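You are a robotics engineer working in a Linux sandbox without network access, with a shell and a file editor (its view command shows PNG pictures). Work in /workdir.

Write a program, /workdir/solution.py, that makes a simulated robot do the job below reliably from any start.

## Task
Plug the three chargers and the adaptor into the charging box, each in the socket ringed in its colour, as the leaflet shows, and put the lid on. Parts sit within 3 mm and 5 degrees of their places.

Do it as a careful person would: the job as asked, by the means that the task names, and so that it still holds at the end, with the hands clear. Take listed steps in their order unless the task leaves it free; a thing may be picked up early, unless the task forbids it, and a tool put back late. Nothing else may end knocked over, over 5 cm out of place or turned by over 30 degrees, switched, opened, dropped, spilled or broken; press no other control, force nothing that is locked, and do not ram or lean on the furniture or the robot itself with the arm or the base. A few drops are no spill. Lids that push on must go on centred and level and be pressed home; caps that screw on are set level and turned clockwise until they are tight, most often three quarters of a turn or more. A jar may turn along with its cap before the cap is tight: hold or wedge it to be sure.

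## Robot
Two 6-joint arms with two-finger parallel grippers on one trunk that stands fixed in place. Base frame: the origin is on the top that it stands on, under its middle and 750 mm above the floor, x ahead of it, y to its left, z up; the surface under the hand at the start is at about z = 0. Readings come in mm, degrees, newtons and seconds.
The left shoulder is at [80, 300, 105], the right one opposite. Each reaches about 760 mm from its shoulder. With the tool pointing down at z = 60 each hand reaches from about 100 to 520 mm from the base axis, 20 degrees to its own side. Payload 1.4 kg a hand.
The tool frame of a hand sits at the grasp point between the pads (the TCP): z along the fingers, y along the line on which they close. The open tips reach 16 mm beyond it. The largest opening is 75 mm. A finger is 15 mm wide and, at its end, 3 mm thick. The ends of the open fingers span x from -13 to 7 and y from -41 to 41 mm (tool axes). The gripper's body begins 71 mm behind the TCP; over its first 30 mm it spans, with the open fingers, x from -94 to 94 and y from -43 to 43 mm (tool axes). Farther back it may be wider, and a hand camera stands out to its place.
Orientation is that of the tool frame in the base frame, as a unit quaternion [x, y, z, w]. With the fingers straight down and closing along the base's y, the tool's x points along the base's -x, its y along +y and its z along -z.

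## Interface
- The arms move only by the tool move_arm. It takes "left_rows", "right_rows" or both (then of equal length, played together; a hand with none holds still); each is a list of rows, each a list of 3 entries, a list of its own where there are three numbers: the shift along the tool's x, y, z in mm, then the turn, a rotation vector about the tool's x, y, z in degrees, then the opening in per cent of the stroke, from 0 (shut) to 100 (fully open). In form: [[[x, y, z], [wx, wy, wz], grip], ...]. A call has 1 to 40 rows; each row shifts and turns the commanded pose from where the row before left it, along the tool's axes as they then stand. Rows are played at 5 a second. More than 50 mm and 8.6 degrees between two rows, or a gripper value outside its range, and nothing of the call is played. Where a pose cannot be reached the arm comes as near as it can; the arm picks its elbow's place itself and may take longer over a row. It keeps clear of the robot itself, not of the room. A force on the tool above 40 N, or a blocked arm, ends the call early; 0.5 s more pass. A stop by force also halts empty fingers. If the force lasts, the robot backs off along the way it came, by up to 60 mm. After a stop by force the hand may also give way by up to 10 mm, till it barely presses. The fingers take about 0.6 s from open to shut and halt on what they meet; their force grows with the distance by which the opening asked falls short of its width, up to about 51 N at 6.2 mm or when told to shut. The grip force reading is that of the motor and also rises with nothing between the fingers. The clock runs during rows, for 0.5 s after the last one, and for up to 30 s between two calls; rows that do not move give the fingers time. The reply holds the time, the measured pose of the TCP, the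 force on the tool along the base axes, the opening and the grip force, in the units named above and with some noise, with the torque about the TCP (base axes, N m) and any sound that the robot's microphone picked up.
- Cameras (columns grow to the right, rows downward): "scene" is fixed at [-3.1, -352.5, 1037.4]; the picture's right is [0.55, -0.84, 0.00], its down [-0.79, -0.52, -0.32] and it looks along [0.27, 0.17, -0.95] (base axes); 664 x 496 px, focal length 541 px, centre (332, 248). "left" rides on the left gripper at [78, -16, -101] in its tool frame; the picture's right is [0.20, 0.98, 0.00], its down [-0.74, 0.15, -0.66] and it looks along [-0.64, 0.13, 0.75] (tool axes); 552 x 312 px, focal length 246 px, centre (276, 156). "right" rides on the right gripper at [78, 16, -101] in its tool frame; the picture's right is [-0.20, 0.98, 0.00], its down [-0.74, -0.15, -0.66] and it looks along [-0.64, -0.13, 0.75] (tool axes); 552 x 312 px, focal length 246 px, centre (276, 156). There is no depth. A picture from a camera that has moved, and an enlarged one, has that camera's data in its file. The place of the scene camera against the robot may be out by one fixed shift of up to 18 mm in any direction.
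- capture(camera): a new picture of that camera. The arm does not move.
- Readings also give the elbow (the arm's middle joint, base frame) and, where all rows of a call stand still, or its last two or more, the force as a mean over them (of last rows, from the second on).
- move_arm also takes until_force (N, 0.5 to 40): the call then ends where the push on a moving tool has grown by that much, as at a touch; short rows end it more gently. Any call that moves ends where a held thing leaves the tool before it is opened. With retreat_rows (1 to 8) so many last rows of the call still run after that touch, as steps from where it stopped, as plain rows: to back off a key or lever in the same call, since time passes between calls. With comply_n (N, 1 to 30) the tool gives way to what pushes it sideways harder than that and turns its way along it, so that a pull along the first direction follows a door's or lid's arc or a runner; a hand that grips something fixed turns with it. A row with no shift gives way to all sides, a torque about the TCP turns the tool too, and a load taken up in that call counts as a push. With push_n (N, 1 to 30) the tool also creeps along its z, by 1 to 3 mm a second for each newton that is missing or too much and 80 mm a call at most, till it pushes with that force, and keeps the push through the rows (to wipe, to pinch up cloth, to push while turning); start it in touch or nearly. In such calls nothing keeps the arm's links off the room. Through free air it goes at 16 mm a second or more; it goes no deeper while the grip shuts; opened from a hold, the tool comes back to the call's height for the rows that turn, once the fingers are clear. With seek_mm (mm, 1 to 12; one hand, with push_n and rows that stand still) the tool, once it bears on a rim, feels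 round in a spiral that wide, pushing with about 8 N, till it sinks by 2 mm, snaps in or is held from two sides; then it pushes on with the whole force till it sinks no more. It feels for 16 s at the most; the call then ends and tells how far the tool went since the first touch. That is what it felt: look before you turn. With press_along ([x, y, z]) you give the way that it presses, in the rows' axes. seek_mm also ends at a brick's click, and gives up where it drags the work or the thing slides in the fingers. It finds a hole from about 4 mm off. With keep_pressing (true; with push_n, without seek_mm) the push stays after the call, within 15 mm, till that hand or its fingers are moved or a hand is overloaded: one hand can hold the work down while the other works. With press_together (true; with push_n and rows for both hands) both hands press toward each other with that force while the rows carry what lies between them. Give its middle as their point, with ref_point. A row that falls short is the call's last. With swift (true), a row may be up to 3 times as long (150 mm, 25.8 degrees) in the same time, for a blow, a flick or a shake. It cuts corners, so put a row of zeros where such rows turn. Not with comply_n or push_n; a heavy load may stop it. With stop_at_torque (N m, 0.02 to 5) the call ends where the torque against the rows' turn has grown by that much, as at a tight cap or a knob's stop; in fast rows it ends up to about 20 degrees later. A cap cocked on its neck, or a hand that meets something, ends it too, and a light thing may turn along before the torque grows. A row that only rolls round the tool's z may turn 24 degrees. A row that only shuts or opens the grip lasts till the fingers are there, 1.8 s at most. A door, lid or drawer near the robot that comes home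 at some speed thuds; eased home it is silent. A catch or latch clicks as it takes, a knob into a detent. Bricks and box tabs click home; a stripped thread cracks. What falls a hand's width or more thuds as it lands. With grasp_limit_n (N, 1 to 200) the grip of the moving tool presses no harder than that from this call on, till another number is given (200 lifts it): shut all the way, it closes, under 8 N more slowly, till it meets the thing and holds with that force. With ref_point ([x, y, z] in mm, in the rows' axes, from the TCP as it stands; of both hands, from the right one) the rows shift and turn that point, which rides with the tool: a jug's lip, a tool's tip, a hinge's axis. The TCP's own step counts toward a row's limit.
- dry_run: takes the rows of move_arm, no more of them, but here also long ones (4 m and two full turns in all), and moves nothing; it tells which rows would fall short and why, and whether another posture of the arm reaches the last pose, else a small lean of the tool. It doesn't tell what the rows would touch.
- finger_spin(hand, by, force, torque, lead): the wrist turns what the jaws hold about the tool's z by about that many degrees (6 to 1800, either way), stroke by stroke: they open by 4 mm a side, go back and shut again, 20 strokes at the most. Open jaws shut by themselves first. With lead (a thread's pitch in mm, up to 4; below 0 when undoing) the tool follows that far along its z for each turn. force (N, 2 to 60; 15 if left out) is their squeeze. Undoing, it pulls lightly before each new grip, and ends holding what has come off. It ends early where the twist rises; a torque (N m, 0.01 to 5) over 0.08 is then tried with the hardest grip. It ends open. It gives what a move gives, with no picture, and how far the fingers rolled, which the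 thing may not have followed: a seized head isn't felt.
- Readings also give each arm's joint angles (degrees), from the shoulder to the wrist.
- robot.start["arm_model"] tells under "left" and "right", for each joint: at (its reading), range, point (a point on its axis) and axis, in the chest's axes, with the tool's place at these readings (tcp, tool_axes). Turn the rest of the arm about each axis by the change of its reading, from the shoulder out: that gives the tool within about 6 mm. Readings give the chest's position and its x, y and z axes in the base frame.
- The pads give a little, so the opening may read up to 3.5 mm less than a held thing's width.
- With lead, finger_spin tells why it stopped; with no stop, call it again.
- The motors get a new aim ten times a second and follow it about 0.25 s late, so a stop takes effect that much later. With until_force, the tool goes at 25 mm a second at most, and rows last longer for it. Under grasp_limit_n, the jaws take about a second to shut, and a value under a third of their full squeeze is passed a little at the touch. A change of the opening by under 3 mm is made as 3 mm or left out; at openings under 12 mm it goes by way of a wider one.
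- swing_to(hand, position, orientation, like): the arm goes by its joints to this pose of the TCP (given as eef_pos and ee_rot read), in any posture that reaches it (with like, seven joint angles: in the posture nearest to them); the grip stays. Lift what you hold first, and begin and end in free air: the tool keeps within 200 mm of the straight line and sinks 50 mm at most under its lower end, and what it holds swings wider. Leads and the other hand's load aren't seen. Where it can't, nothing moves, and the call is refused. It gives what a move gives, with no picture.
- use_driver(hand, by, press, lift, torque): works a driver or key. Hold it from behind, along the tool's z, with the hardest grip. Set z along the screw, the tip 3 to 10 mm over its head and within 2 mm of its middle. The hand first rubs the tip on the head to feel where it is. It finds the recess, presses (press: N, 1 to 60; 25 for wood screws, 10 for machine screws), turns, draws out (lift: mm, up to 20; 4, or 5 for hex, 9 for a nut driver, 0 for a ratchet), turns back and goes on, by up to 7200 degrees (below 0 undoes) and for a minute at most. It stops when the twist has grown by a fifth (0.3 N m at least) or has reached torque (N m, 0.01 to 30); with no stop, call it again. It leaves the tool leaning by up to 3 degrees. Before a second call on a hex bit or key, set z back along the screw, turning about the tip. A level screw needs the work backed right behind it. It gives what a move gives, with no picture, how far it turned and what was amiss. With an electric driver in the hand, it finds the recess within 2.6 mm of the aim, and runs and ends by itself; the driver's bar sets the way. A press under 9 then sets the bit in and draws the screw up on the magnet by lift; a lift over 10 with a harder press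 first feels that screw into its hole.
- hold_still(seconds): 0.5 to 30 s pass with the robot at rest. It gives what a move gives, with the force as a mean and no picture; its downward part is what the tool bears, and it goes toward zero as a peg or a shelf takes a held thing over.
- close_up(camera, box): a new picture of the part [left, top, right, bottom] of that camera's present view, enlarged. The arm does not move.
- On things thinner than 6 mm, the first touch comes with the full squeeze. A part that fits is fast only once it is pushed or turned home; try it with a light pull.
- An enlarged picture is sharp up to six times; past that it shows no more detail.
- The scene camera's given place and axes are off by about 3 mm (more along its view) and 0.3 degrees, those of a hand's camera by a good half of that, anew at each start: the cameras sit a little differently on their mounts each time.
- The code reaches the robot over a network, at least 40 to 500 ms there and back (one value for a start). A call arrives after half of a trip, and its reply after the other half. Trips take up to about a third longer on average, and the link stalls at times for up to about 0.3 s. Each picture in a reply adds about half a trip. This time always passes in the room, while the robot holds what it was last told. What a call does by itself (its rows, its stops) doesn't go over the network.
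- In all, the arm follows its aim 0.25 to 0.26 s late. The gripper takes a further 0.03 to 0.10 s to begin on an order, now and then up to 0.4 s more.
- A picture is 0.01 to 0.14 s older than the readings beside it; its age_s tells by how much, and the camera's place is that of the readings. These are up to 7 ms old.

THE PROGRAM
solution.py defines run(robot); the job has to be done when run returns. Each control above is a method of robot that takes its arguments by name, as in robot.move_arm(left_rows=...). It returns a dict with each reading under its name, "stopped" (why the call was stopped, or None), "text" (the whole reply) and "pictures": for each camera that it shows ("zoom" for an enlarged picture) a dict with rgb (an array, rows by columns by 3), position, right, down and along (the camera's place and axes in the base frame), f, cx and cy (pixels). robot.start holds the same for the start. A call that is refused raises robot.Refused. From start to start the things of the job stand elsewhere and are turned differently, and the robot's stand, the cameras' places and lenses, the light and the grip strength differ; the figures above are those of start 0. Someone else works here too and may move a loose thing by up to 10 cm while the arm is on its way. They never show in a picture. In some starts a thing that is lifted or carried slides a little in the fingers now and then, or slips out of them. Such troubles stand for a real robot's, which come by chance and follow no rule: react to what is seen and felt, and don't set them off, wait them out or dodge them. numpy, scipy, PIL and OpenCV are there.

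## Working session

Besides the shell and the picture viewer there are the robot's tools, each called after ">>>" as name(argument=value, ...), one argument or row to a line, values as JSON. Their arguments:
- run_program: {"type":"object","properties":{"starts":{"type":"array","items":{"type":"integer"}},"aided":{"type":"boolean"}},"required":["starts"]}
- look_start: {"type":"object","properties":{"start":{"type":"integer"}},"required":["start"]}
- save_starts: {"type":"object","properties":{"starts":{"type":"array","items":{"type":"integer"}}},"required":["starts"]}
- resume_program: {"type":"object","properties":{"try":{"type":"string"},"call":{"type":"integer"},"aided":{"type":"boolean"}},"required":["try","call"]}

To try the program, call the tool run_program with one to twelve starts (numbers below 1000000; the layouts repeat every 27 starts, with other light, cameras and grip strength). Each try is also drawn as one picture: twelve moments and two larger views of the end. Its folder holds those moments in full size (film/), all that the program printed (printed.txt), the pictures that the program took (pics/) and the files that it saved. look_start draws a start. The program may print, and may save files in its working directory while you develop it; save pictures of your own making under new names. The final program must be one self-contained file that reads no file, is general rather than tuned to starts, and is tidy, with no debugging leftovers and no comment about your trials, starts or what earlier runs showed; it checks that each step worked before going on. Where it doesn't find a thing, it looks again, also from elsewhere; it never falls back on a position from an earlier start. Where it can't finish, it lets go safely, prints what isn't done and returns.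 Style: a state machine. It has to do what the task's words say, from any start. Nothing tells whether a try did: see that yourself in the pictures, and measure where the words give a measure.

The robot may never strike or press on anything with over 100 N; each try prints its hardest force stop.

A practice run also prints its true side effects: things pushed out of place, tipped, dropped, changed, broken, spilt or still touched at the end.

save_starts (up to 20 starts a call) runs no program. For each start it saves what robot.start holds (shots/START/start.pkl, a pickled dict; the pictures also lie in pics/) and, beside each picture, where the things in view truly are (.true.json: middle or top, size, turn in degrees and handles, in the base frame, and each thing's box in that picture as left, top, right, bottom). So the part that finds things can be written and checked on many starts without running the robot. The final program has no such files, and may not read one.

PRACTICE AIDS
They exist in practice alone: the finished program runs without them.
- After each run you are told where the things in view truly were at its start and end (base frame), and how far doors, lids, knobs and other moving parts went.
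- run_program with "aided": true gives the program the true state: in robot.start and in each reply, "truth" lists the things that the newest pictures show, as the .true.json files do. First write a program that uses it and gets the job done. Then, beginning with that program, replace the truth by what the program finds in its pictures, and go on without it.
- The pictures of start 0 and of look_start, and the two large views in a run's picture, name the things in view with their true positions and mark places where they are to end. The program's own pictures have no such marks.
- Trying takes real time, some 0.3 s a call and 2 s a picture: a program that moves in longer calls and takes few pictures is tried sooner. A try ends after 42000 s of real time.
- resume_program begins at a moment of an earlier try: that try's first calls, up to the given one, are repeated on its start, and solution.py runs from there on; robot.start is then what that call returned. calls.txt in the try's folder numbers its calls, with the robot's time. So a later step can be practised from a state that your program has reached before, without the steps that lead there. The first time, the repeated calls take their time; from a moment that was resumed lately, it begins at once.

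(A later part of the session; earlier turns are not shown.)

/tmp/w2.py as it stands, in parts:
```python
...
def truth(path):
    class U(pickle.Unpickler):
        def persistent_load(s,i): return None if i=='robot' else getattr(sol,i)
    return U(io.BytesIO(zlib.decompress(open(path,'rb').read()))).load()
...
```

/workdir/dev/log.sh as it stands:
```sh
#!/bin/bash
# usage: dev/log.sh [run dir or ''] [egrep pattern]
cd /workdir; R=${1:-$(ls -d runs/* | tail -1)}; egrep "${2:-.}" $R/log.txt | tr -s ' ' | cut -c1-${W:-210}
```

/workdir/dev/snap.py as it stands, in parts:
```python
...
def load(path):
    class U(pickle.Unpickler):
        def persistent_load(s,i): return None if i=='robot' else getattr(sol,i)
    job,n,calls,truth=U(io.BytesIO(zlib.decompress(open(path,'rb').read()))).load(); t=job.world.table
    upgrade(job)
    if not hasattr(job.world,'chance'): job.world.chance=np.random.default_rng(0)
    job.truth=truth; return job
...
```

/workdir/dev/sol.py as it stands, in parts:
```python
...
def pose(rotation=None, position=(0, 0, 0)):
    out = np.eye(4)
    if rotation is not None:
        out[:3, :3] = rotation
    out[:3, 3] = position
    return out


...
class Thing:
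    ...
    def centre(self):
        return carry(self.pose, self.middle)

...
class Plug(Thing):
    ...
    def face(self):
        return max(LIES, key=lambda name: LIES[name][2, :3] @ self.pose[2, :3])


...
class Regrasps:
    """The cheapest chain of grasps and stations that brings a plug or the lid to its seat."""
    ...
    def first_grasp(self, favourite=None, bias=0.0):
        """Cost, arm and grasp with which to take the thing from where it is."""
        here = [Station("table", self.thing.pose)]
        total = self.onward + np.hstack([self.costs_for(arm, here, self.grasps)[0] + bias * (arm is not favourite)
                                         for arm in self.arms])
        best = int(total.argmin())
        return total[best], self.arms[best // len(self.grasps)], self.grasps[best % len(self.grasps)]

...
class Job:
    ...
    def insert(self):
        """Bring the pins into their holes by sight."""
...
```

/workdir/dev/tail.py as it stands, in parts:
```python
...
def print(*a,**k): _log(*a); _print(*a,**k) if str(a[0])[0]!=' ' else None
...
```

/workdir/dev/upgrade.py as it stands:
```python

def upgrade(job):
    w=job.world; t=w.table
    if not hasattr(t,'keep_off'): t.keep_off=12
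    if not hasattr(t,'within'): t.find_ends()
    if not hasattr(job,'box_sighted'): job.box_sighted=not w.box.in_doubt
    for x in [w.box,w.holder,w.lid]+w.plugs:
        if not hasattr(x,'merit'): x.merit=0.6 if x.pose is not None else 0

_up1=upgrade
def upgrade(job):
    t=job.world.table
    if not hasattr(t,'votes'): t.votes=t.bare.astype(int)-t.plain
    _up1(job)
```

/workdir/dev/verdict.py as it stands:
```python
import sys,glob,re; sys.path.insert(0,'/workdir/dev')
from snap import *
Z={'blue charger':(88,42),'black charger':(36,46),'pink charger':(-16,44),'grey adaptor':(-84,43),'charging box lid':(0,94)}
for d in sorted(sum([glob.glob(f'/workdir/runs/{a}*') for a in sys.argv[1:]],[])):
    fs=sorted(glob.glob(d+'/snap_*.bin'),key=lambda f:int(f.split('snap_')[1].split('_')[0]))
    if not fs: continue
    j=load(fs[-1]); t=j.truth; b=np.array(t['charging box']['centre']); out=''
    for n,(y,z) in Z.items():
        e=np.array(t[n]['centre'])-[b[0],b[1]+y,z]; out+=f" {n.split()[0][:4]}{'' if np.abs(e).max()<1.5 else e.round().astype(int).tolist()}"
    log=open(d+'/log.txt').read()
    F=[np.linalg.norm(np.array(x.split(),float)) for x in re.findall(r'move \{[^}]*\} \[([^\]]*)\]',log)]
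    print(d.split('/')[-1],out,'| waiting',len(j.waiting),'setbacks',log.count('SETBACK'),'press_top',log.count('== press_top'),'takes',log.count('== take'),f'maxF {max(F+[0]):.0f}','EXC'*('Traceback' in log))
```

>>> run_program(
  starts=[51,47,78,74,67,72,53,54,56,62,69,63],
  aided=true,
)

```text
start 51: the program ran to its end; ended at 1171 s after 621 calls; force stops 0; side effects: none; picture: runs/042_start51/film.png
truly, at the start (base frame, mm): blue charger middle [404.0, -4.0, 13.0], turned 81.0 degrees; pink charger middle [38.0, -126.0, 14.0], turned -3.0 degrees; charging box lid middle [307.0, 341.0, 18.0], turned -5.0 degrees; battery cover middle [350.0, 450.0, 8.0], turned -105.0 degrees; charger holder middle [320.0, -155.0, 14.0], turned -90.0 degrees; leaflet middle [599.0, 200.0, 133.0], turned -91.0 degrees; charging box cord middle [543.0, -148.0, 21.0]; camera battery middle [230.0, 460.0, 14.0], turned -15.0 degrees; charging box middle [270.0, 80.0, 41.0], turned -90.0 degrees; camera body middle [337.0, 534.0, 18.0], turned -78.0 degrees; charging box plug middle [687.0, -220.0, 160.0], turned -90.0 degrees; leaflet middle [559.0, 690.0, 133.0], turned -90.0 degrees
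truly, at the end (base frame, mm): blue charger middle [270.0, 168.0, 42.0], turned -90.0 degrees; charging box lid middle [270.0, 80.0, 94.0], turned -90.0 degrees; camera battery middle [230.0, 460.0, 14.0], turned -15.0 degrees; battery cover middle [350.0, 450.0, 8.0], turned -105.0 degrees; camera body middle [337.0, 534.0, 18.0], turned -78.0 degrees; charger holder middle [320.0, -153.0, 14.0], turned -90.0 degrees; charging box cord middle [543.0, -148.0, 21.0]; charging box middle [270.0, 80.0, 41.0], turned -90.0 degrees; leaflet middle [559.0, 690.0, 133.0], turned -90.0 degrees

start 47: the program ran to its end; ended at 812 s after 477 calls; force stops 0; side effects: none; picture: runs/042_start47/film.png
truly, at the start (base frame, mm): blue charger middle [417.0, -1.0, 13.0], turned 74.0 degrees; black charger middle [142.0, 38.0, 17.0], turned 88.0 degrees; pink charger middle [285.0, -95.0, 14.0], turned -121.0 degrees; grey adaptor middle [239.0, -277.0, 20.0], turned 41.0 degrees; charging box lid middle [251.0, 300.0, 18.0], turned -2.0 degrees; battery cover middle [350.0, 450.0, 8.0], turned -105.0 degrees; charger holder middle [320.0, -155.0, 14.0], turned -90.0 degrees; charging box cord middle [543.0, -148.0, 21.0]; leaflet middle [593.0, 139.0, 133.0], turned -91.0 degrees; camera battery middle [230.0, 460.0, 14.0], turned -15.0 degrees; charging box middle [270.0, 80.0, 41.0], turned -90.0 degrees; camera body middle [337.0, 534.0, 18.0], turned -78.0 degrees; steel thumb nut middle [225.0, 550.0, 8.0], turned 90.0 degrees; leaflet middle [559.0, 690.0, 133.0], turned -90.0 degrees
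truly, at the end (base frame, mm): blue charger middle [270.0, 168.0, 42.0], turned -90.0 degrees; charging box lid middle [270.0, 81.0, 94.0], turned -90.0 degrees; camera battery middle [230.0, 460.0, 14.0], turned -15.0 degrees; steel thumb nut middle [225.0, 550.0, 8.0], turned 90.0 degrees; battery cover middle [350.0, 450.0, 8.0], turned -105.0 degrees; camera body middle [337.0, 534.0, 18.0], turned -78.0 degrees; charger holder middle [320.0, -151.0, 14.0], turned -91.0 degrees; charging box cord middle [543.0, -148.0, 21.0]; charging box middle [270.0, 80.0, 41.0], turned -90.0 degrees; leaflet middle [559.0, 690.0, 133.0], turned -90.0 degrees
setback insert the right arm cannot reach its aim; setback take the left arm was stopped in row 5 (left hand): the held thing left the tool; the commanded pose is now the measured one; setback withdraw the lid part has slipped out;

start 78: the program ran to its end; ended at 966 s after 494 calls; force stops 0; side effects: none; picture: runs/042_start78/film.png
truly, at the start (base frame, mm): blue charger middle [404.0, -4.0, 13.0], turned 81.0 degrees; black charger middle [123.0, 54.0, 17.0], turned -157.0 degrees; pink charger middle [38.0, -126.0, 14.0], turned -3.0 degrees; grey adaptor middle [275.0, -258.0, 20.0], turned 45.0 degrees; charging box lid middle [307.0, 341.0, 18.0], turned -5.0 degrees; battery cover middle [350.0, 450.0, 8.0], turned -105.0 degrees; charger holder middle [320.0, -155.0, 14.0], turned -90.0 degrees; leaflet middle [599.0, 200.0, 133.0], turned -91.0 degrees; charging box cord middle [543.0, -148.0, 21.0]; camera battery middle [230.0, 460.0, 14.0], turned -15.0 degrees; charging box middle [270.0, 80.0, 41.0], turned -90.0 degrees; camera body middle [337.0, 534.0, 18.0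], turned -78.0 degrees; charging box plug middle [687.0, -220.0, 160.0], turned -90.0 degrees; steel thumb nut middle [225.0, 550.0, 8.0], turned 90.0 degrees; leaflet middle [559.0, 690.0, 133.0], turned -90.0 degrees
truly, at the end (base frame, mm): charging box lid middle [270.0, 80.0, 94.0], turned -90.0 degrees; camera battery middle [230.0, 460.0, 14.0], turned -15.0 degrees; steel thumb nut middle [225.0, 550.0, 8.0], turned 90.0 degrees; battery cover middle [350.0, 450.0, 8.0], turned -105.0 degrees; camera body middle [337.0, 534.0, 18.0], turned -78.0 degrees; charger holder middle [320.0, -152.0, 14.0], turned -90.0 degrees; charging box cord middle [543.0, -148.0, 21.0]; charging box middle [270.0, 80.0, 41.0], turned -90.0 degrees; leaflet middle [559.0, 690.0, 133.0], turned -90.0 degrees
setback take the black part is not where it was;

start 74: the program ran to its end; ended at 1124 s after 577 calls; force stops 0; side effects: none; picture: runs/042_start74/film.png
truly, at the start (base frame, mm): blue charger middle [417.0, -1.0, 13.0], turned 74.0 degrees; black charger middle [142.0, 38.0, 17.0], turned 88.0 degrees; pink charger middle [285.0, -95.0, 14.0], turned -121.0 degrees; grey adaptor middle [239.0, -277.0, 20.0], turned 41.0 degrees; charging box lid middle [251.0, 300.0, 18.0], turned -2.0 degrees; battery cover middle [350.0, 450.0, 8.0], turned -105.0 degrees; charger holder middle [320.0, -155.0, 14.0], turned -90.0 degrees; charging box cord middle [543.0, -148.0, 21.0]; leaflet middle [593.0, 139.0, 133.0], turned -91.0 degrees; charging box middle [270.0, 80.0, 41.0], turned -90.0 degrees; camera body middle [337.0, 534.0, 18.0], turned -78.0 degrees; charging box plug middle [687.0, -220.0, 160.0], turned -90.0 degrees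; leaflet middle [559.0, 690.0, 133.0], turned -90.0 degrees
truly, at the end (base frame, mm): blue charger middle [270.0, 168.0, 42.0], turned -90.0 degrees; charging box lid middle [270.0, 80.0, 94.0], turned -90.0 degrees; camera battery middle [230.0, 460.0, 14.0], turned -15.0 degrees; steel thumb nut middle [225.0, 550.0, 8.0], turned 90.0 degrees; battery cover middle [350.0, 450.0, 8.0], turned -105.0 degrees; camera body middle [337.0, 534.0, 18.0], turned -78.0 degrees; charger holder middle [320.0, -154.0, 14.0], turned -91.0 degrees; charging box cord middle [543.0, -148.0, 21.0]; charging box middle [270.0, 80.0, 41.0], turned -90.0 degrees; leaflet middle [559.0, 690.0, 133.0], turned -90.0 degrees
setback take the black part is not where it was; setback set_down the right arm was stopped in row 7 (right hand): the held thing left the tool; the commanded pose is now the measured one; setback withdraw the grey part has slipped out; setback take the left arm stays short of its aim;

start 67: the program ran to its end; ended at 689 s after 458 calls; force stops 0; side effects: none; picture: runs/042_start67/film.png
truly, at the start (base frame, mm): blue charger middle [400.0, -187.0, 13.0], turned -75.0 degrees; black charger middle [394.0, -371.0, 17.0], turned 175.0 degrees; pink charger middle [98.0, -599.0, 14.0], turned 153.0 degrees; grey adaptor middle [202.0, -509.0, 26.0], turned -163.0 degrees; charging box lid middle [217.0, -83.0, 18.0], turned -176.0 degrees; leaflet middle [559.0, 290.0, 133.0], turned -90.0 degrees; charging box middle [270.0, -320.0, 41.0], turned -90.0 degrees; leaflet middle [596.0, -274.0, 133.0], turned -88.0 degrees; camera body middle [337.0, 134.0, 18.0], turned -78.0 degrees; camera bracket middle [356.0, 488.0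, 9.0], turned -96.0 degrees; wrist cuff middle [235.0, 440.0, 44.0], turned -82.0 degrees; steel thumb nut middle [225.0, 150.0, 8.0], turned 90.0 degrees; battery cover middle [350.0, 50.0, 8.0], turned -105.0 degrees; charger holder middle [320.0, -555.0, 14.0], turned -90.0 degrees; marker block middle [240.0, 535.0, 16.0], turned -100.0 degrees; camera battery middle [230.0, 60.0, 14.0], turned -15.0 degrees
truly, at the end (base frame, mm): charging box lid middle [270.0, -319.0, 94.0], turned 90.0 degrees; wrist cuff middle [235.0, 440.0, 44.0], turned -82.0 degrees; charging box middle [270.0, -320.0, 41.0], turned -90.0 degrees; marker block middle [240.0, 535.0, 16.0], turned -100.0 degrees; camera bracket middle [356.0, 488.0, 9.0], turned -96.0 degrees; charger holder middle [321.0, -558.0, 14.0], turned -90.0 degrees; leaflet middle [596.0, -274.0, 133.0], turned -88.0 degrees; steel thumb nut middle [225.0, 150.0, 8.0], turned 90.0 degrees; charging box cord middle [543.0, -548.0, 21.0]; camera body middle [337.0, 134.0, 18.0], turned -78.0 degrees; leaflet middle [559.0, 290.0, 133.0], turned -90.0 degrees; camera battery middle [230.0, 60.0, 14.0], turned -15.0 degrees

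start 72: the program ran to its end; ended at 727 s after 462 calls; force stops 0; side effects: none; picture: runs/042_start72/film.png
truly, at the start (base frame, mm): blue charger middle [101.0, -568.0, 13.0], turned -95.0 degrees; black charger middle [52.0, -450.0, 17.0], turned -11.0 degrees; pink charger middle [434.0, -409.0, 14.0], turned 73.0 degrees; grey adaptor middle [363.0, -668.0, 20.0], turned 153.0 degrees; charging box lid middle [282.0, -77.0, 18.0], turned 12.0 degrees; leaflet middle [559.0, 290.0, 133.0], turned -90.0 degrees; charging box middle [270.0, -320.0, 41.0], turned -90.0 degrees; camera body middle [337.0, 134.0, 18.0], turned -78.0 degrees; leaflet middle [601.0, -295.0, 133.0], turned -90.0 degrees; camera bracket middle [356.0, 488.0, 9.0], turned -96.0 degrees; wrist cuff middle [235.0, 440.0, 44.0], turned -82.0 degrees; steel thumb nut middle [225.0, 150.0, 8.0], turned 90.0 degrees; battery cover middle [350.0, 50.0, 8.0], turned -105.0 degrees; charger holder middle [320.0, -555.0, 14.0], turned -90.0 degrees; camera battery middle [230.0, 60.0, 14.0], turned -15.0 degrees; charging box cord middle [543.0, -548.0, 21.0]
truly, at the end (base frame, mm): charging box lid middle [270.0, -321.0, 94.0], turned -90.0 degrees; wrist cuff middle [235.0, 440.0, 44.0], turned -82.0 degrees; charging box middle [270.0, -320.0, 41.0], turned -90.0 degrees; marker block middle [240.0, 535.0, 16.0], turned -100.0 degrees; camera bracket middle [356.0, 488.0, 9.0], turned -96.0 degrees; charger holder middle [320.0, -556.0, 14.0], turned -90.0 degrees; leaflet middle [601.0, -295.0, 133.0], turned -90.0 degrees; steel thumb nut middle [225.0, 150.0, 8.0], turned 90.0 degrees; charging box cord middle [543.0, -548.0, 21.0]; camera body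 middle [337.0, 134.0, 18.0], turned -78.0 degrees; leaflet middle [559.0, 290.0, 133.0], turned -90.0 degrees; camera battery middle [230.0, 60.0, 14.0], turned -15.0 degrees

start 53: the program ran to its end; ended at 888 s after 542 calls; force stops 0; side effects: none; picture: runs/042_start53/film.png
truly, at the start (base frame, mm): blue charger middle [135.0, -604.0, 13.0], turned 178.0 degrees; black charger middle [417.0, -464.0, 17.0], turned -51.0 degrees; pink charger middle [236.0, -591.0, 14.0], turned 31.0 degrees; grey adaptor middle [99.0, -509.0, 20.0], turned -144.0 degrees; charging box lid middle [253.0, -181.0, 18.0], turned 11.0 degrees; camera bracket middle [356.0, 388.0, 9.0], turned -96.0 degrees; leaflet middle [559.0, 190.0, 133.0], turned -90.0 degrees; wrist cuff middle [235.0, 340.0, 44.0], turned -82.0 degrees; leaflet middle [576.0, -385.0, 133.0], turned -90.0 degrees; charging box middle [270.0, -420.0, 41.0], turned -90.0 degrees; battery cover middle [350.0, -50.0, 8.0], turned -105.0 degrees; camera body middle [337.0, 34.0, 18.0], turned -78.0 degrees; steel thumb nut middle [225.0, 50.0, 8.0], turned 90.0 degrees; camera battery middle [230.0, -40.0, 14.0], turned -15.0 degrees; charger holder middle [320.0, -655.0, 14.0], turned -90.0 degrees; charging box cord middle [543.0, -648.0, 21.0]
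truly, at the end (base frame, mm): charging box lid middle [271.0, -419.0, 94.0], turned -90.0 degrees; charging box middle [270.0, -420.0, 41.0], turned -90.0 degrees; marker block middle [240.0, 435.0, 16.0], turned -100.0 degrees; wrist cuff middle [235.0, 340.0, 44.0], turned -82.0 degrees; camera bracket middle [356.0, 388.0, 9.0], turned -96.0 degrees; leaflet middle [576.0, -385.0, 133.0], turned -90.0 degrees; charger holder middle [321.0, -655.0, 14.0], turned -90.0 degrees; camera battery middle [230.0, -40.0, 14.0], turned -15.0 degrees; battery cover middle [350.0, -50.0, 8.0], turned -105.0 degrees; charging box cord middle [543.0, -648.0, 21.0]; steel thumb nut middle [225.0, 50.0, 8.0], turned 90.0 degrees
solution.py:962: RuntimeWarning: Mean of empty slice.
  walled = self.plain[rows][np.abs(y[rows] - self.side + 40) < 40].mean() > 0.1 and self.side < self.BESIDE
  ret = ret.dtype.type(ret / rcount)

start 54: the program ran to its end; ended at 962 s after 467 calls; force stops 0; side effects: none; picture: runs/042_start54/film.png
truly, at the start (base frame, mm): blue charger middle [458.0, -412.0, 35.0], turned 169.0 degrees; black charger middle [404.0, -156.0, 17.0], turned -29.0 degrees; pink charger middle [121.0, -169.0, 14.0], turned -29.0 degrees; grey adaptor middle [263.0, -419.0, 25.0], turned -22.0 degrees; charging box lid middle [234.0, 124.0, 18.0], turned 11.0 degrees; camera body middle [337.0, 334.0, 18.0], turned -78.0 degrees; battery cover middle [350.0, 250.0, 8.0], turned -105.0 degrees; charger holder middle [344.0, -391.0, 14.0], turned -101.0 degrees; charging box cord middle [543.0, -348.0, 21.0]; camera battery middle [230.0, 260.0, 14.0], turned -15.0 degrees; steel thumb nut middle [225.0, 350.0, 8.0], turned 90.0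 degrees; charging box middle [270.0, -120.0, 41.0], turned -90.0 degrees; leaflet middle [559.0, 490.0, 133.0], turned -90.0 degrees; leaflet middle [594.0, -55.0, 133.0], turned -91.0 degrees; charging box plug middle [687.0, -420.0, 160.0], turned -90.0 degrees; wrist cuff middle [235.0, 640.0, 44.0], turned -82.0 degrees
truly, at the end (base frame, mm): blue charger middle [270.0, -32.0, 42.0], turned -90.0 degrees; black charger middle [270.0, -84.0, 46.0], turned 90.0 degrees; charging box lid middle [271.0, -120.0, 94.0], turned 90.0 degrees; charger holder middle [344.0, -390.0, 14.0], turned -100.0 degrees; steel thumb nut middle [225.0, 350.0, 8.0], turned 90.0 degrees; wrist cuff middle [235.0, 640.0, 44.0], turned -82.0 degrees; camera body middle [337.0, 334.0, 18.0], turned -78.0 degrees; camera battery middle [230.0, 260.0, 14.0], turned -15.0 degrees; charging box middle [270.0, -120.0, 41.0], turned -90.0 degrees; battery cover middle [350.0, 250.0, 8.0], turned -105.0 degrees; camera bracket middle [356.0, 688.0, 9.0], turned -96.0 degrees; charging box cord middle [544.0, -348.0, 21.0]; leaflet middle [559.0, 490.0, 133.0], turned -90.0 degrees; charging box plug middle [687.0, -420.0, 160.0], turned -90.0 degrees
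setback take the black part is not where it was; setback insert the right arm was stopped in row 5 (right hand): the held thing left the tool; the commanded pose is now the measured one; setback withdraw the black part has slipped out;

start 56: the program ran to its end; ended at 1017 s after 491 calls; force stops 0; side effects: none; picture: runs/042_start56/film.png
truly, at the start (base frame, mm): blue charger middle [277.0, -638.0, 13.0], turned 63.0 degrees; black charger middle [156.0, -498.0, 17.0], turned -98.0 degrees; pink charger middle [1.0, -572.0, 14.0], turned -163.0 degrees; grey adaptor middle [354.0, -307.0, 20.0], turned -57.0 degrees; charging box lid middle [257.0, -83.0, 18.0], turned -7.0 degrees; leaflet middle [510.0, 290.0, 133.0], turned -90.0 degrees; leaflet middle [544.0, -280.0, 133.0], turned -90.0 degrees; charging box middle [220.0, -320.0, 41.0], turned -90.0 degrees; camera body middle [287.0, 134.0, 18.0], turned -78.0 degrees; camera bracket middle [306.0, 488.0, 9.0], turned -96.0 degrees; battery cover middle [300.0, 50.0, 8.0], turned -105.0 degrees; charging box cord middle [493.0, -548.0, 21.0]; charger holder middle [264.0, -553.0, 14.0], turned -90.0 degrees; camera battery middle [180.0, 60.0, 14.0], turned -15.0 degrees; charging box plug middle [637.0, -620.0, 160.0], turned -90.0 degrees
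truly, at the end (base frame, mm): charging box lid middle [220.0, -320.0, 94.0], turned -90.0 degrees; charging box middle [220.0, -320.0, 41.0], turned -90.0 degrees; camera bracket middle [306.0, 488.0, 9.0], turned -96.0 degrees; charger holder middle [264.0, -553.0, 14.0], turned -90.0 degrees; leaflet middle [544.0, -280.0, 133.0], turned -90.0 degrees; charging box cord middle [493.0, -548.0, 21.0]; leaflet middle [510.0, 290.0, 133.0], turned -90.0 degrees; camera body middle [287.0, 134.0, 18.0], turned -78.0 degrees; camera battery middle [180.0, 60.0, 14.0], turned -15.0 degrees; battery cover middle [300.0, 50.0, 8.0], turned -105.0 degrees

start 62: the program did not end by itself; ended at 411 s after 270 calls; force stops 0; side effects: none; picture: runs/042_start62/film.png
truly, at the start (base frame, mm): blue charger middle [409.0, -161.0, 13.0], turned 0.0 degrees; black charger middle [393.0, -442.0, 17.0], turned -68.0 degrees; pink charger middle [146.0, -245.0, 14.0], turned 59.0 degrees; grey adaptor middle [201.0, -463.0, 20.0], turned -35.0 degrees; charging box lid middle [264.0, 123.0, 18.0], turned 7.0 degrees; camera body middle [337.0, 334.0, 18.0], turned -78.0 degrees; battery cover middle [350.0, 250.0, 8.0], turned -105.0 degrees; charger holder middle [320.0, -355.0, 14.0], turned -90.0 degrees; charging box cord middle [543.0, -348.0, 21.0]; camera battery middle [230.0, 260.0, 14.0], turned -15.0 degrees; steel thumb nut middle [225.0, 350.0, 8.0], turned 90.0 degrees; charging box middle [270.0, -120.0, 41.0], turned -90.0 degrees; leaflet middle [559.0, 490.0, 133.0], turned -90.0 degrees; leaflet middle [596.0, -100.0, 133.0], turned -90.0 degrees; charging box plug middle [687.0, -420.0, 160.0], turned -90.0 degrees
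truly, at the end (base frame, mm): blue charger middle [270.0, -32.0, 42.0], turned 90.0 degrees; black charger middle [301.0, -299.0, 33.0], turned 153.0 degrees; pink charger middle [146.0, -245.0, 14.0], turned 59.0 degrees; grey adaptor middle [201.0, -463.0, 20.0], turned -35.0 degrees; charging box lid middle [264.0, 123.0, 18.0], turned 7.0 degrees; charger holder middle [320.0, -354.0, 14.0], turned -90.0 degrees; charging box middle [270.0, -120.0, 41.0], turned -90.0 degrees; steel thumb nut middle [225.0, 350.0, 8.0], turned 90.0 degrees; camera body middle [337.0, 334.0, 18.0], turned -78.0 degrees; camera battery middle [230.0, 260.0, 14.0], turned -15.0 degrees; charging box cord middle [543.0, -348.0, 21.0]; battery cover middle [350.0, 250.0, 8.0], turned -105.0 degrees; leaflet middle [596.0, -100.0, 133.0], turned -90.0 degrees; leaflet middle [559.0, 490.0, 133.0], turned -90.0 degrees; charging box plug middle [687.0, -420.0, 160.0], turned -90.0 degrees
setback insert the right arm was stopped in row 7 (right hand): the held thing left the tool; the commanded pose is now the measured one; setback withdraw the black part has slipped out;

start 69: the program ran to its end; ended at 929 s after 503 calls; force stops 0; side effects: none; picture: runs/042_start69/film.png
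truly, at the start (base frame, mm): blue charger middle [388.0, 137.0, 13.0], turned -39.0 degrees; black charger middle [177.0, -211.0, 19.0], turned 99.0 degrees; pink charger middle [294.0, -101.0, 14.0], turned 120.0 degrees; grey adaptor middle [365.0, -268.0, 20.0], turned 83.0 degrees; charging box lid middle [255.0, 307.0, 18.0], turned 4.0 degrees; battery cover middle [350.0, 450.0, 8.0], turned -105.0 degrees; charger holder middle [320.0, -155.0, 14.0], turned -90.0 degrees; charging box cord middle [543.0, -148.0, 21.0]; camera battery middle [230.0, 460.0, 14.0], turned -15.0 degrees; leaflet middle [585.0, 119.0, 133.0], turned -90.0 degrees; charging box middle [270.0, 80.0, 41.0], turned -90.0 degrees; camera body middle [337.0, 534.0, 18.0], turned -78.0 degrees; charging box plug middle [687.0, -220.0, 160.0], turned -90.0 degrees; steel thumb nut middle [225.0, 550.0, 8.0], turned 90.0 degrees; leaflet middle [559.0, 690.0, 133.0], turned -90.0 degrees
truly, at the end (base frame, mm): blue charger middle [270.0, 168.0, 43.0], turned -90.0 degrees; charging box lid middle [269.0, 80.0, 94.0], turned -90.0 degrees; camera battery middle [230.0, 460.0, 14.0], turned -15.0 degrees; steel thumb nut middle [225.0, 550.0, 8.0], turned 90.0 degrees; battery cover middle [350.0, 450.0, 8.0], turned -105.0 degrees; camera body middle [337.0, 534.0, 18.0], turned -78.0 degrees; charger holder middle [320.0, -151.0, 14.0], turned -91.0 degrees; charging box cord middle [543.0, -148.0, 21.0]; charging box middle [270.0, 80.0, 41.0], turned -90.0 degrees; leaflet middle [559.0, 690.0, 133.0], turned -90.0 degrees
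setback take the left arm stays short of its aim;

start 63: the program ran to its end; ended at 751 s after 553 calls; force stops 0; side effects: none; picture: runs/042_start63/film.png
truly, at the start (base frame, mm): blue charger middle [388.0, -202.0, 13.0], turned 91.0 degrees; black charger middle [425.0, -405.0, 17.0], turned 129.0 degrees; pink charger middle [385.0, -327.0, 14.0], turned -96.0 degrees; grey adaptor middle [48.0, -496.0, 20.0], turned 81.0 degrees; charging box lid middle [338.0, -68.0, 18.0], turned -6.0 degrees; leaflet middle [559.0, 290.0, 133.0], turned -90.0 degrees; charging box middle [270.0, -320.0, 41.0], turned -90.0 degrees; leaflet middle [596.0, -273.0, 133.0], turned -90.0 degrees; camera body middle [337.0, 134.0, 18.0], turned -78.0 degrees; camera bracket middle [356.0, 488.0, 9.0], turned -96.0 degrees; wrist cuff middle [235.0, 440.0, 44.0], turned -82.0 degrees; battery cover middle [350.0, 50.0, 8.0], turned -105.0 degrees; charger holder middle [320.0, -555.0, 14.0], turned -90.0 degrees; marker block middle [240.0, 535.0, 16.0], turned -100.0 degrees; camera battery middle [230.0, 60.0, 14.0], turned -15.0 degrees; charging box cord middle [543.0, -548.0, 21.0]
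truly, at the end (base frame, mm): charging box lid middle [270.0, -320.0, 94.0], turned -90.0 degrees; wrist cuff middle [235.0, 440.0, 44.0], turned -82.0 degrees; charging box middle [270.0, -320.0, 41.0], turned -90.0 degrees; marker block middle [240.0, 535.0, 16.0], turned -100.0 degrees; camera bracket middle [356.0, 488.0, 9.0], turned -96.0 degrees; charger holder middle [320.0, -555.0, 14.0], turned -90.0 degrees; leaflet middle [596.0, -273.0, 133.0], turned -90.0 degrees; camera body middle [337.0, 134.0, 18.0], turned -78.0 degrees; charging box cord middle [543.0, -548.0, 21.0]; leaflet middle [559.0, 290.0, 133.0], turned -90.0 degrees; camera battery middle [230.0, 60.0, 14.0], turned -15.0 degrees
```

```bash
cd /workdir; python3 dev/verdict.py 042; ls runs/042_start62 | tail -8; cat runs/042_start62/printed.txt | tail; tail -5 runs/042_start62/calls.txt; ls -la runs/042_start62/*.bin | tail -5; ls runs/042_start62/log.txt; ls runs/042_start62/f2[4-9]* runs/042_start62/f3*
```

```text
042_start47  blue blac pink grey char | waiting 0 setbacks 3 press_top 0 takes 13 maxF 30 
042_start51  blue blac pink grey char | waiting 0 setbacks 0 press_top 0 takes 13 maxF 22 
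042_start53  blue blac pink grey char | waiting 0 setbacks 0 press_top 0 takes 14 maxF 28 
042_start54  blue blac pink grey char | waiting 0 setbacks 3 press_top 0 takes 11 maxF 29 
042_start56  blue blac pink grey char | waiting 0 setbacks 0 press_top 0 takes 13 maxF 22 
snap_217_withdraw.bin
snap_222_choose.bin
snap_222_survey.bin
snap_249_scout.bin
snap_266_choose.bin
snap_266_inspect.bin
snap_270_choose.bin
solution.py
setback insert the right arm was stopped in row 7 (right hand): the held thing left the tool; the commanded pose is now the measured one; setback withdraw the black part has slipped out; 266 397.0 s close_up
267 406.6 s move_arm
268 410.4 s move_arm
269 410.4 s close_up
270 410.6 s close_up
-rw-r--r-- 1 agent agent 191454 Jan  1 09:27 runs/042_start62/snap_222_survey.bin
-rw-r--r-- 1 agent agent 193449 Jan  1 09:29 runs/042_start62/snap_249_scout.bin
-rw-r--r-- 1 agent agent 195057 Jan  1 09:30 runs/042_start62/snap_266_choose.bin
-rw-r--r-- 1 agent agent 325310 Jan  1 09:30 runs/042_start62/snap_266_inspect.bin
-rw-r--r-- 1 agent agent 325372 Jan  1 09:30 runs/042_start62/snap_270_choose.bin
runs/042_start62/f240_identify_black.jpg
runs/042_start62/f244_identify_black.jpg
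runs/042_start62/f245_identify_black.jpg
runs/042_start62/f246_identify_black.jpg
runs/042_start62/f247_identify_black.jpg
runs/042_start62/f248_identify_black.jpg
runs/042_start62/f249_identify_black.jpg
runs/042_start62/f253_identify_black.jpg
runs/042_start62/f254_identify_black.jpg
runs/042_start62/f255_identify_black.jpg
runs/042_start62/f256_identify_black.jpg
runs/042_start62/f257_identify_black.jpg
runs/042_start62/f258_identify_black.jpg
runs/042_start62/f261_identify_black.jpg
runs/042_start62/f262_identify_black.jpg
runs/042_start62/f263_identify_black.jpg
runs/042_start62/f264_identify_black.jpg
runs/042_start62/f265_identify_black.jpg
runs/042_start62/f266_identify_black.jpg
runs/042_start62/f269_fit_holder.jpg
runs/042_start62/f270_identify_black.jpgTraceback (most recent call last):
  File "/workdir/dev/verdict.py", line 10, in <module>
    log=open(d+'/log.txt').read()
        ~~~~^^^^^^^^^^^^^^
FileNotFoundError: [Errno 2] No such file or directory: '/workdir/runs/042_start62/log.txt'
ls: cannot access 'runs/042_start62/log.txt': No such file or directory
ls: cannot access 'runs/042_start62/f3*': No such file or directory
```

View /workdir/runs/042_start62/film.png

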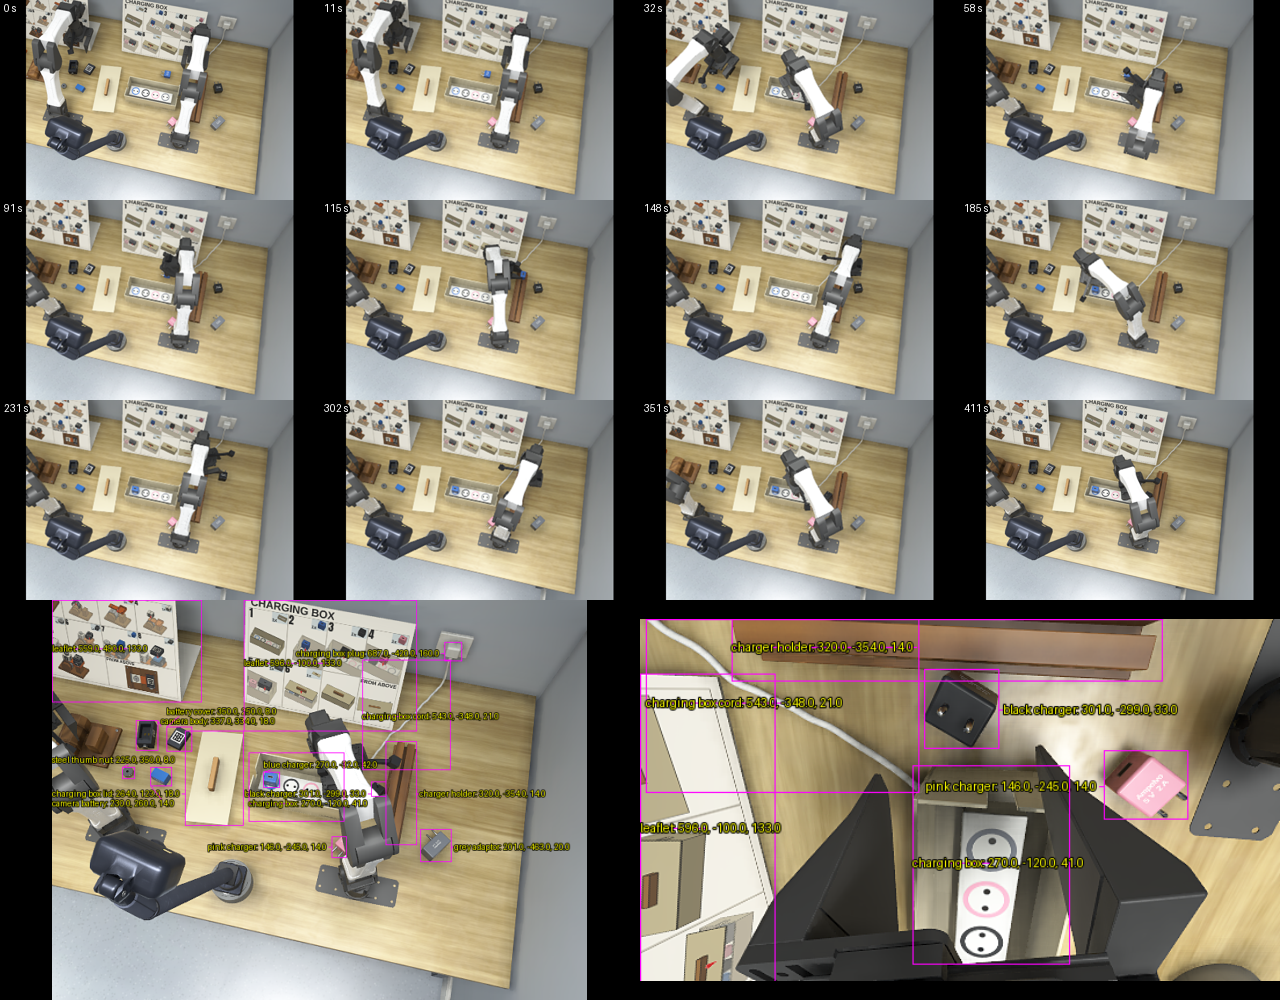

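```bash
cd /workdir && cat > /tmp/v.py <<'EOF'
import sys,time,resource; sys.path.insert(0,'/workdir/dev')
from snap import *
job=load('/workdir/runs/042_start62/snap_270_choose.bin'); p=job.part
print(p.name,p.face(),p.pose.round(2),p.centre(),job.truth['black charger'])
for *effort,fair in Regrasps.EFFORTS:
    t=time.time(); r=Regrasps(job.world,p,*effort); c,arm,g=r.first_grasp(job.inspected_by,0)
    print(effort,len(r.stations),len(r.grasps),c,arm.side,round(time.time()-t,1),resource.getrusage(resource.RUSAGE_SELF).ru_maxrss/1e3,'MB',flush=True)
EOF
python3 /tmp/v.py; sed -i 's/^    log=open(d+.\/log.txt.).read()/    if not __import__("os").path.exists(d+"\/log.txt"): print(d,"NO LOG"); continue\n&/' dev/verdict.py; python3 dev/verdict.py 042
```

```text
black top [[   0.9   -0.5    0.   301.5]
 [  -0.5   -0.9    0.  -295.5]
 [   0.    -0.    -1.    41.5]
 [   0.     0.     0.     1. ]] [ 302.1 -295.    20.5] {'name': 'black charger', 'centre': [301.0, -299.0, 33.0], 'size': [40.0, 34.0, 61.0], 'yaw': 153.0, 'tilt': 171, 'foot_top_z': [0.0, 66.0]}
[False, 0.0, False] 32 488 inf left 1.1 178.656 MB
[True, 0.0, False] 608 488 inf left 4.9 423.732 MB
[True, 3.0, False] 608 1568 15.161844063817464 right 18.7 1316.816 MB
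[True, 1.5, True] 608 1648 16.099782787045775 right 21.3 1330.7 MB
042_start47  blue blac pink grey char | waiting 0 setbacks 3 press_top 0 takes 13 maxF 30 
042_start51  blue blac pink grey char | waiting 0 setbacks 0 press_top 0 takes 13 maxF 22 
042_start53  blue blac pink grey char | waiting 0 setbacks 0 press_top 0 takes 14 maxF 28 
042_start54  blue blac pink grey char | waiting 0 setbacks 3 press_top 0 takes 11 maxF 29 
042_start56  blue blac pink grey char | waiting 0 setbacks 0 press_top 0 takes 13 maxF 22 
/workdir/runs/042_start62 NO LOG
042_start63  blue blac pink grey char | waiting 0 setbacks 0 press_top 0 takes 12 maxF 22 
042_start67  blue blac pink grey char | waiting 0 setbacks 0 press_top 0 takes 12 maxF 22 
042_start69  blue blac pink grey char | waiting 0 setbacks 1 press_top 0 takes 14 maxF 23 
042_start72  blue blac pink grey char | waiting 0 setbacks 0 press_top 0 takes 11 maxF 24 
042_start74  blue blac pink grey char | waiting 0 setbacks 4 press_top 0 takes 16 maxF 27 
042_start78  blue blac pink grey char | waiting 0 setbacks 1 press_top 0 takes 13 maxF 21 
```

```bash
cd /workdir && cat dev/around.sh; dev/around.sh 042_start74 14 4 3 2>&1 | cut -c1-240 | tail -40; echo ------; dev/around.sh 042_start69 12 1 6 | cut -c1-240; echo -----; dev/around.sh 042_start47 12 1 6 | cut -c1-240
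```

```text
#!/bin/bash
# usage: dev/around.sh run [lines before] [nth setback count] -> log lines before the first setbacks
cd /workdir; W=${W:-175} dev/log.sh runs/$1 | egrep -v '== (choose|withdraw|next_part|bring)| settle | cal ' | grep -m${3:-1} -B${2:-12} -A${4:-0} 'SETBACK'
[160] identify black m-0.05 sh0.64 st0.42 li0.99 ha0.66 pin0/0.00 moved [-0.3 -0.2 -0.2] [-0. 0.2 1.2] err [-130.1 262.5 5.4]
--
[371] move {} [-0.1 -2.3 10.1] [-0.4 -0.1 0. ] []
[372] move {} [-0.4 -1.4 17.6] [ 0.1 -0.5 -0.1] []
[373] move {} [-0.2 -0.4 22.6] [1.8 0.7 0. ] ['heard: snap']
[377] == check_plug t=764 real=1015
[378] fit pink m0.68 sh0.70 st0.90 li0.95 ha0.23 pin0/0.00 moved [0.4 0.1 0. ] [-0.4 0.4 -0.1] err [-0.2 0.8 -0.4]
[378] == inspect t=764 real=1017
[381] identify grey m0.93 sh1.00 st0.91 li0.99 ha0.14 pin48/0.92 moved [-0.2 0.5 1.5] [-1.3 -0.7 0.9] err [-2.7 -0.8 0.1]
[382] == take grey right w66 tilt 34 q[-16. 21. 29. 69. 16. 24.] t=773 real=1027
[385] fit grey m0.81 sh1.00 st0.90 li0.99 ha0.15 pin48/0.89 moved [-0.5 0.1 1.1] [0. 0.1 0. ] err [-3.2 -0.7 1.2]
[387] move {'until_force': 14} [-0.6 0. 1.3] [ 0. -0.2 0.1] []
[388] fit grey m0.70 sh0.77 st0.87 li0.99 ha0.17 pin48/0.86 moved [0.1 0.6 0.2] [0.1 0. 0.1] err [-3. -0.1 1.4]
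[391] held grey m0.84 sh1.00 st0.89 li0.99 ha0.00 pin48/0.89 moved [-0.1 -0.1 0.1] [0.1 0.2 0.2] err [-2.5 0.5 1.6] true [238.0, -277.0, 48.0] 90
[392] == set_down holder [ 256. -154. 27.] tilt -53 q[ 9. -11. 50. 38. 52. -78.] t=788 real=1040
[393] move {} [-0.9 -0.9 -0.2] [ 0. -0.1 0.1] ['stopped in row 7 (right hand): the held thing left the tool; the commanded pose is now the measured one']
[393] !! SETBACK the right arm was stopped in row 7 (right hand): the held thing left the tool; the commanded pose is now the measured one
[397] !! SETBACK the grey part has slipped out
[402] == survey t=807 real=1052
[406] identify grey m0.71 sh0.99 st0.79 li0.96 ha0.03 pin48/0.87 moved [-0.3 -0.1 2.1] [-0.4 0.5 0.6] err [-0. -0.1 -0. ]
[406] == inspect t=811 real=1062
--
[447] == set_down holder [ 255. -154. 27.] tilt 47 q[-3. 1. 53. 39. 47. 82.] t=896 real=1136
[449] fit holder m0.61 sh0.63 st0.81 li0.90 moved [ 1.8 -0.1 0.5] [ 0. -0.3 -0. ] err [-2.2 0.7 0.2]
[451] held grey m0.74 sh0.71 st0.89 li0.99 ha0.00 pin0/0.00 moved [ 0.1 -0. 0. ] [ 0. -0.1 -0. ] err [-1.3 -0.3 0.8] true [276.0, -152.0, 70.0] 2
[452] fit holder m0.60 sh0.52 st0.87 li0.88 moved [ 0.9 -1.3 0.6] [ 0.2 0. -0.3] err [-1.2 -0.6 0.8]
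[456] move {'until_force': 6} [-0.5 -0.2 -0.1] [-0.1 -0.2 0.1] []
[457] move {'until_force': 6} [0.6 0. 0.4] [ 0.1 0.1 -0.4] []
[458] move {'until_force': 8} [ 0. -1.5 3.6] [-1. 0.4 0.5] []
[461] == inspect t=920 real=1154
[465] fit holder m0.49 sh0.51 st0.80 li0.75 moved [-0.6 0.9 1. ] [-0.2 -0. -0.1] err [-1.8 -0.6 1.8]
[466] identify grey m0.71 sh0.62 st0.93 li0.99 ha0.15 pin0/0.00 moved [-0. 0.3 -0.1] [-0. 0.1 0.8] err [-1.7 -0.1 0.8]
[467] == take grey left w40 tilt -26 q[-70. 48. -39. 70. 23. -69.] t=934 real=1166
[470] fit grey m0.74 sh0.83 st0.90 li0.89 ha0.02 pin18/0.70 moved [0.7 0.3 0.3] [-0.3 0.1 0.1] err [-1. 0.3 1.1]
[474] move {'until_force': 14} [ 1.1 -3.6 1.3] [ 0.1 -0.1 0. ] []
[475] fit grey m0.73 sh0.81 st0.90 li0.92 ha0.07 pin21/0.70 moved [2.3 0.2 1. ] [-0.1 0.3 0.3] err [1.4 0.5 2. ]
[477] !! SETBACK the left arm stays short of its aim
[481] == inspect t=961 real=1182
[484] fit holder m0.62 sh0.76 st0.84 li0.77 moved [0.9 0.9 0. ] [-0.1 0. 0.2] err [-0.9 0.3 1.8]
[485] identify grey m0.77 sh0.71 st0.94 li0.99 ha0.05 pin0/0.00 moved [0. 0.4 0.4] [ 1. 0.1 -0.4] err [-0.6 1.5 0.5]
------
[382] held grey m0.66 sh0.98 st0.78 li0.87 ha0.00 pin48/0.61 moved [-0.3 0.1 -1.1] [ 0.1 -0.3 -0.4] err [-0.6 -1.4 -0.7] true [260.0, -156.0, 67.0] 2
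[383] fit holder m0.53 sh0.30 st0.92 li0.90 moved [1.5 0.2 0. ] [-0.2 -0.1 -0.2] err [-1.1 -1.2 -1.3]
[385] move {'until_force': 6} [-0.4 -0.1 0. ] [-0.3 -0.2 0.5] []
[386] move {'until_force': 6} [ 0.3 -0.4 -0.2] [-0.3 0.3 0.2] []
[387] move {'until_force': 8} [ 0.5 -1.8 4.8] [-1.9 1.8 1. ] []
[390] == inspect t=737 real=954
[394] fit holder m0.61 sh0.77 st0.80 li0.86 moved [0.2 2. 3.1] [ 0. -0.2 -0.8] err [-0.9 -1.2 1.8]
[395] identify grey m0.77 sh0.71 st0.93 li0.99 ha0.03 pin0/0.00 moved [-0.2 0.1 0.2] [-0.1 -0.1 0.2] err [-1. -0.3 1.1]
[396] == take grey left w40 tilt -26 q[-70. 46. -35. 71. 24. -67.] t=751 real=968
[399] fit grey m0.73 sh0.83 st0.89 li0.89 ha0.02 pin17/0.72 moved [2.3 0.8 1.8] [-0.1 0.1 -0.1] err [1.4 0.4 2.8]
[402] move {'until_force': 14} [ 0.7 -3.9 1.5] [0.2 0. 0.1] []
[403] fit grey m0.70 sh0.81 st0.87 li0.91 ha0.09 pin21/0.71 moved [-0.3 -1.1 0.2] [-0.1 0.4 0.3] err [ 1.1 -0.6 2.9]
[405] !! SETBACK the left arm stays short of its aim
[409] == inspect t=775 real=985
[412] fit holder m0.63 sh0.74 st0.82 li0.87 moved [1.5 0.9 0.1] [-0.1 0.2 0.1] err [ 0.6 -0.2 2. ]
[413] identify grey m0.74 sh0.62 st0.95 li0.99 ha0.09 pin0/0.00 moved [-0.1 -0. -0.5] [ 0.1 -0. 0.5] err [0.3 0.2 1.3]
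[414] == take grey left w40 tilt -26 q[-70. 46. -35. 70. 23. -67.] t=782 real=995
[417] fit grey m0.71 sh0.83 st0.88 li0.88 ha0.02 pin17/0.83 moved [-1.3 -0.9 2.5] [-0.4 -0. -0.6] err [-0.9 -0.7 3.7]
[419] move {'until_force': 14} [ 1.1 -3.9 0.2] [0.1 0.1 0.2] []
-----
[185] fit holder m0.61 sh0.74 st0.89 li0.66 moved [ 0.3 -0.4 -0.1] [-0.2 0.1 0.1] err [-1.4 -1.2 -0.1]
[186] identify black m0.58 sh0.69 st0.80 li0.99 ha0.32 pin0/0.00 moved [-0.4 -0.4 -0.4] [-0.5 0.5 -1.5] err [-1.4 -0.1 -2.1]
[187] == take black right w40 tilt -17 q[ 27. 10. 19. 52. 15. -66.] t=355 real=481
[190] fit black m0.47 sh0.69 st0.79 li0.71 ha0.22 pin0/0.00 moved [0.5 0.1 1. ] [ 0. 0.1 -0.3] err [-0.8 0.1 -1.1]
[194] move {'until_force': 14} [ 0.4 -0.2 0.5] [0.1 0.4 0.1] []
[195] fit black m0.45 sh0.69 st0.75 li0.70 ha0.16 pin0/0.00 moved [-1.2 0.2 0.6] [0. 0.2 0.5] err [-2. 0.3 -0.5]
[199] held black m0.47 sh0.73 st0.74 li0.67 ha0.00 pin6/0.29 moved [0. 0.7 0.2] [-0.1 -0.4 0. ] err [ 0. -0.5 0.6] true [344.0, -154.0, 67.0] 1
[199] held black m0.41 sh0.62 st0.69 li0.69 ha0.00 pin8/0.23 moved [-0.1 0.3 0.4] [-0.8 -0.3 0.1] err [-0.1 -0.7 0.7] true [344.0, -154.0, 67.0] 1
[200] == insert socket [272. 116. 35.] tilt -18 q[ 65. 42. -30. 68. -17. 60.] t=372 real=499
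[202] held black m0.60 sh0.71 st0.76 li0.97 ha0.00 pin3/0.00 moved [ 1.3 0. -2.2] [-0.3 -0. 0.1] err [-0.2 -0.1 1.1] true [274.0, 116.0, 117.0] 6
[202] held black m0.69 sh0.70 st0.85 li0.96 ha0.00 pin1/0.00 moved [ 2.3 0.1 -2.6] [-0.2 -2. 0. ] err [ 0.4 -0.1 0.7] true [274.0, 116.0, 117.0] 6
[202] fit box m0.64 sh0.55 st0.90 li0.92 moved [-2.9 0.3 0.7] [0.1 0.9 0.1] err [-0.3 0.1 0.7]
[203] !! SETBACK the right arm cannot reach its aim
[208] held black m0.70 sh0.70 st0.85 li0.98 ha0.00 pin1/0.00 moved [ 0. -0.1 0.1] [-0.1 -0. -0.2] err [ 0.9 -0.5 1.3] true [275.0, 113.0, 107.0] 7
[209] == insert socket [270. 116. 35.] tilt -15 q[ 64. 44. -34. 71. -14. 60.] t=386 real=522
[211] held black m0.69 sh0.70 st0.86 li0.95 ha0.00 pin1/0.00 moved [-0. -0.1 0. ] [-0.2 -0.1 -0.1] err [ 1.8 -0.9 -0. ] true [266.0, 119.0, 113.0] 4
[211] fit box m0.69 sh0.61 st0.91 li0.92 moved [ 1.5 -0.7 -0. ] [-0.1 -0.4 -0.1] err [ 1.2 -0.7 0.7]
[215] held black m0.71 sh0.71 st0.86 li0.98 ha0.00 pin2/0.00 moved [-0.2 0.1 -0.1] [ 0.1 0.1 -0.1] err [ 1.7 -1. 0.5] true [270.0, 116.0, 81.0] 2
[215] fit box m0.66 sh0.51 st0.92 li0.93 moved [-0.4 -0. 0.7] [-0. -0. 0.] err [ 0.8 -0.7 1.4]
```

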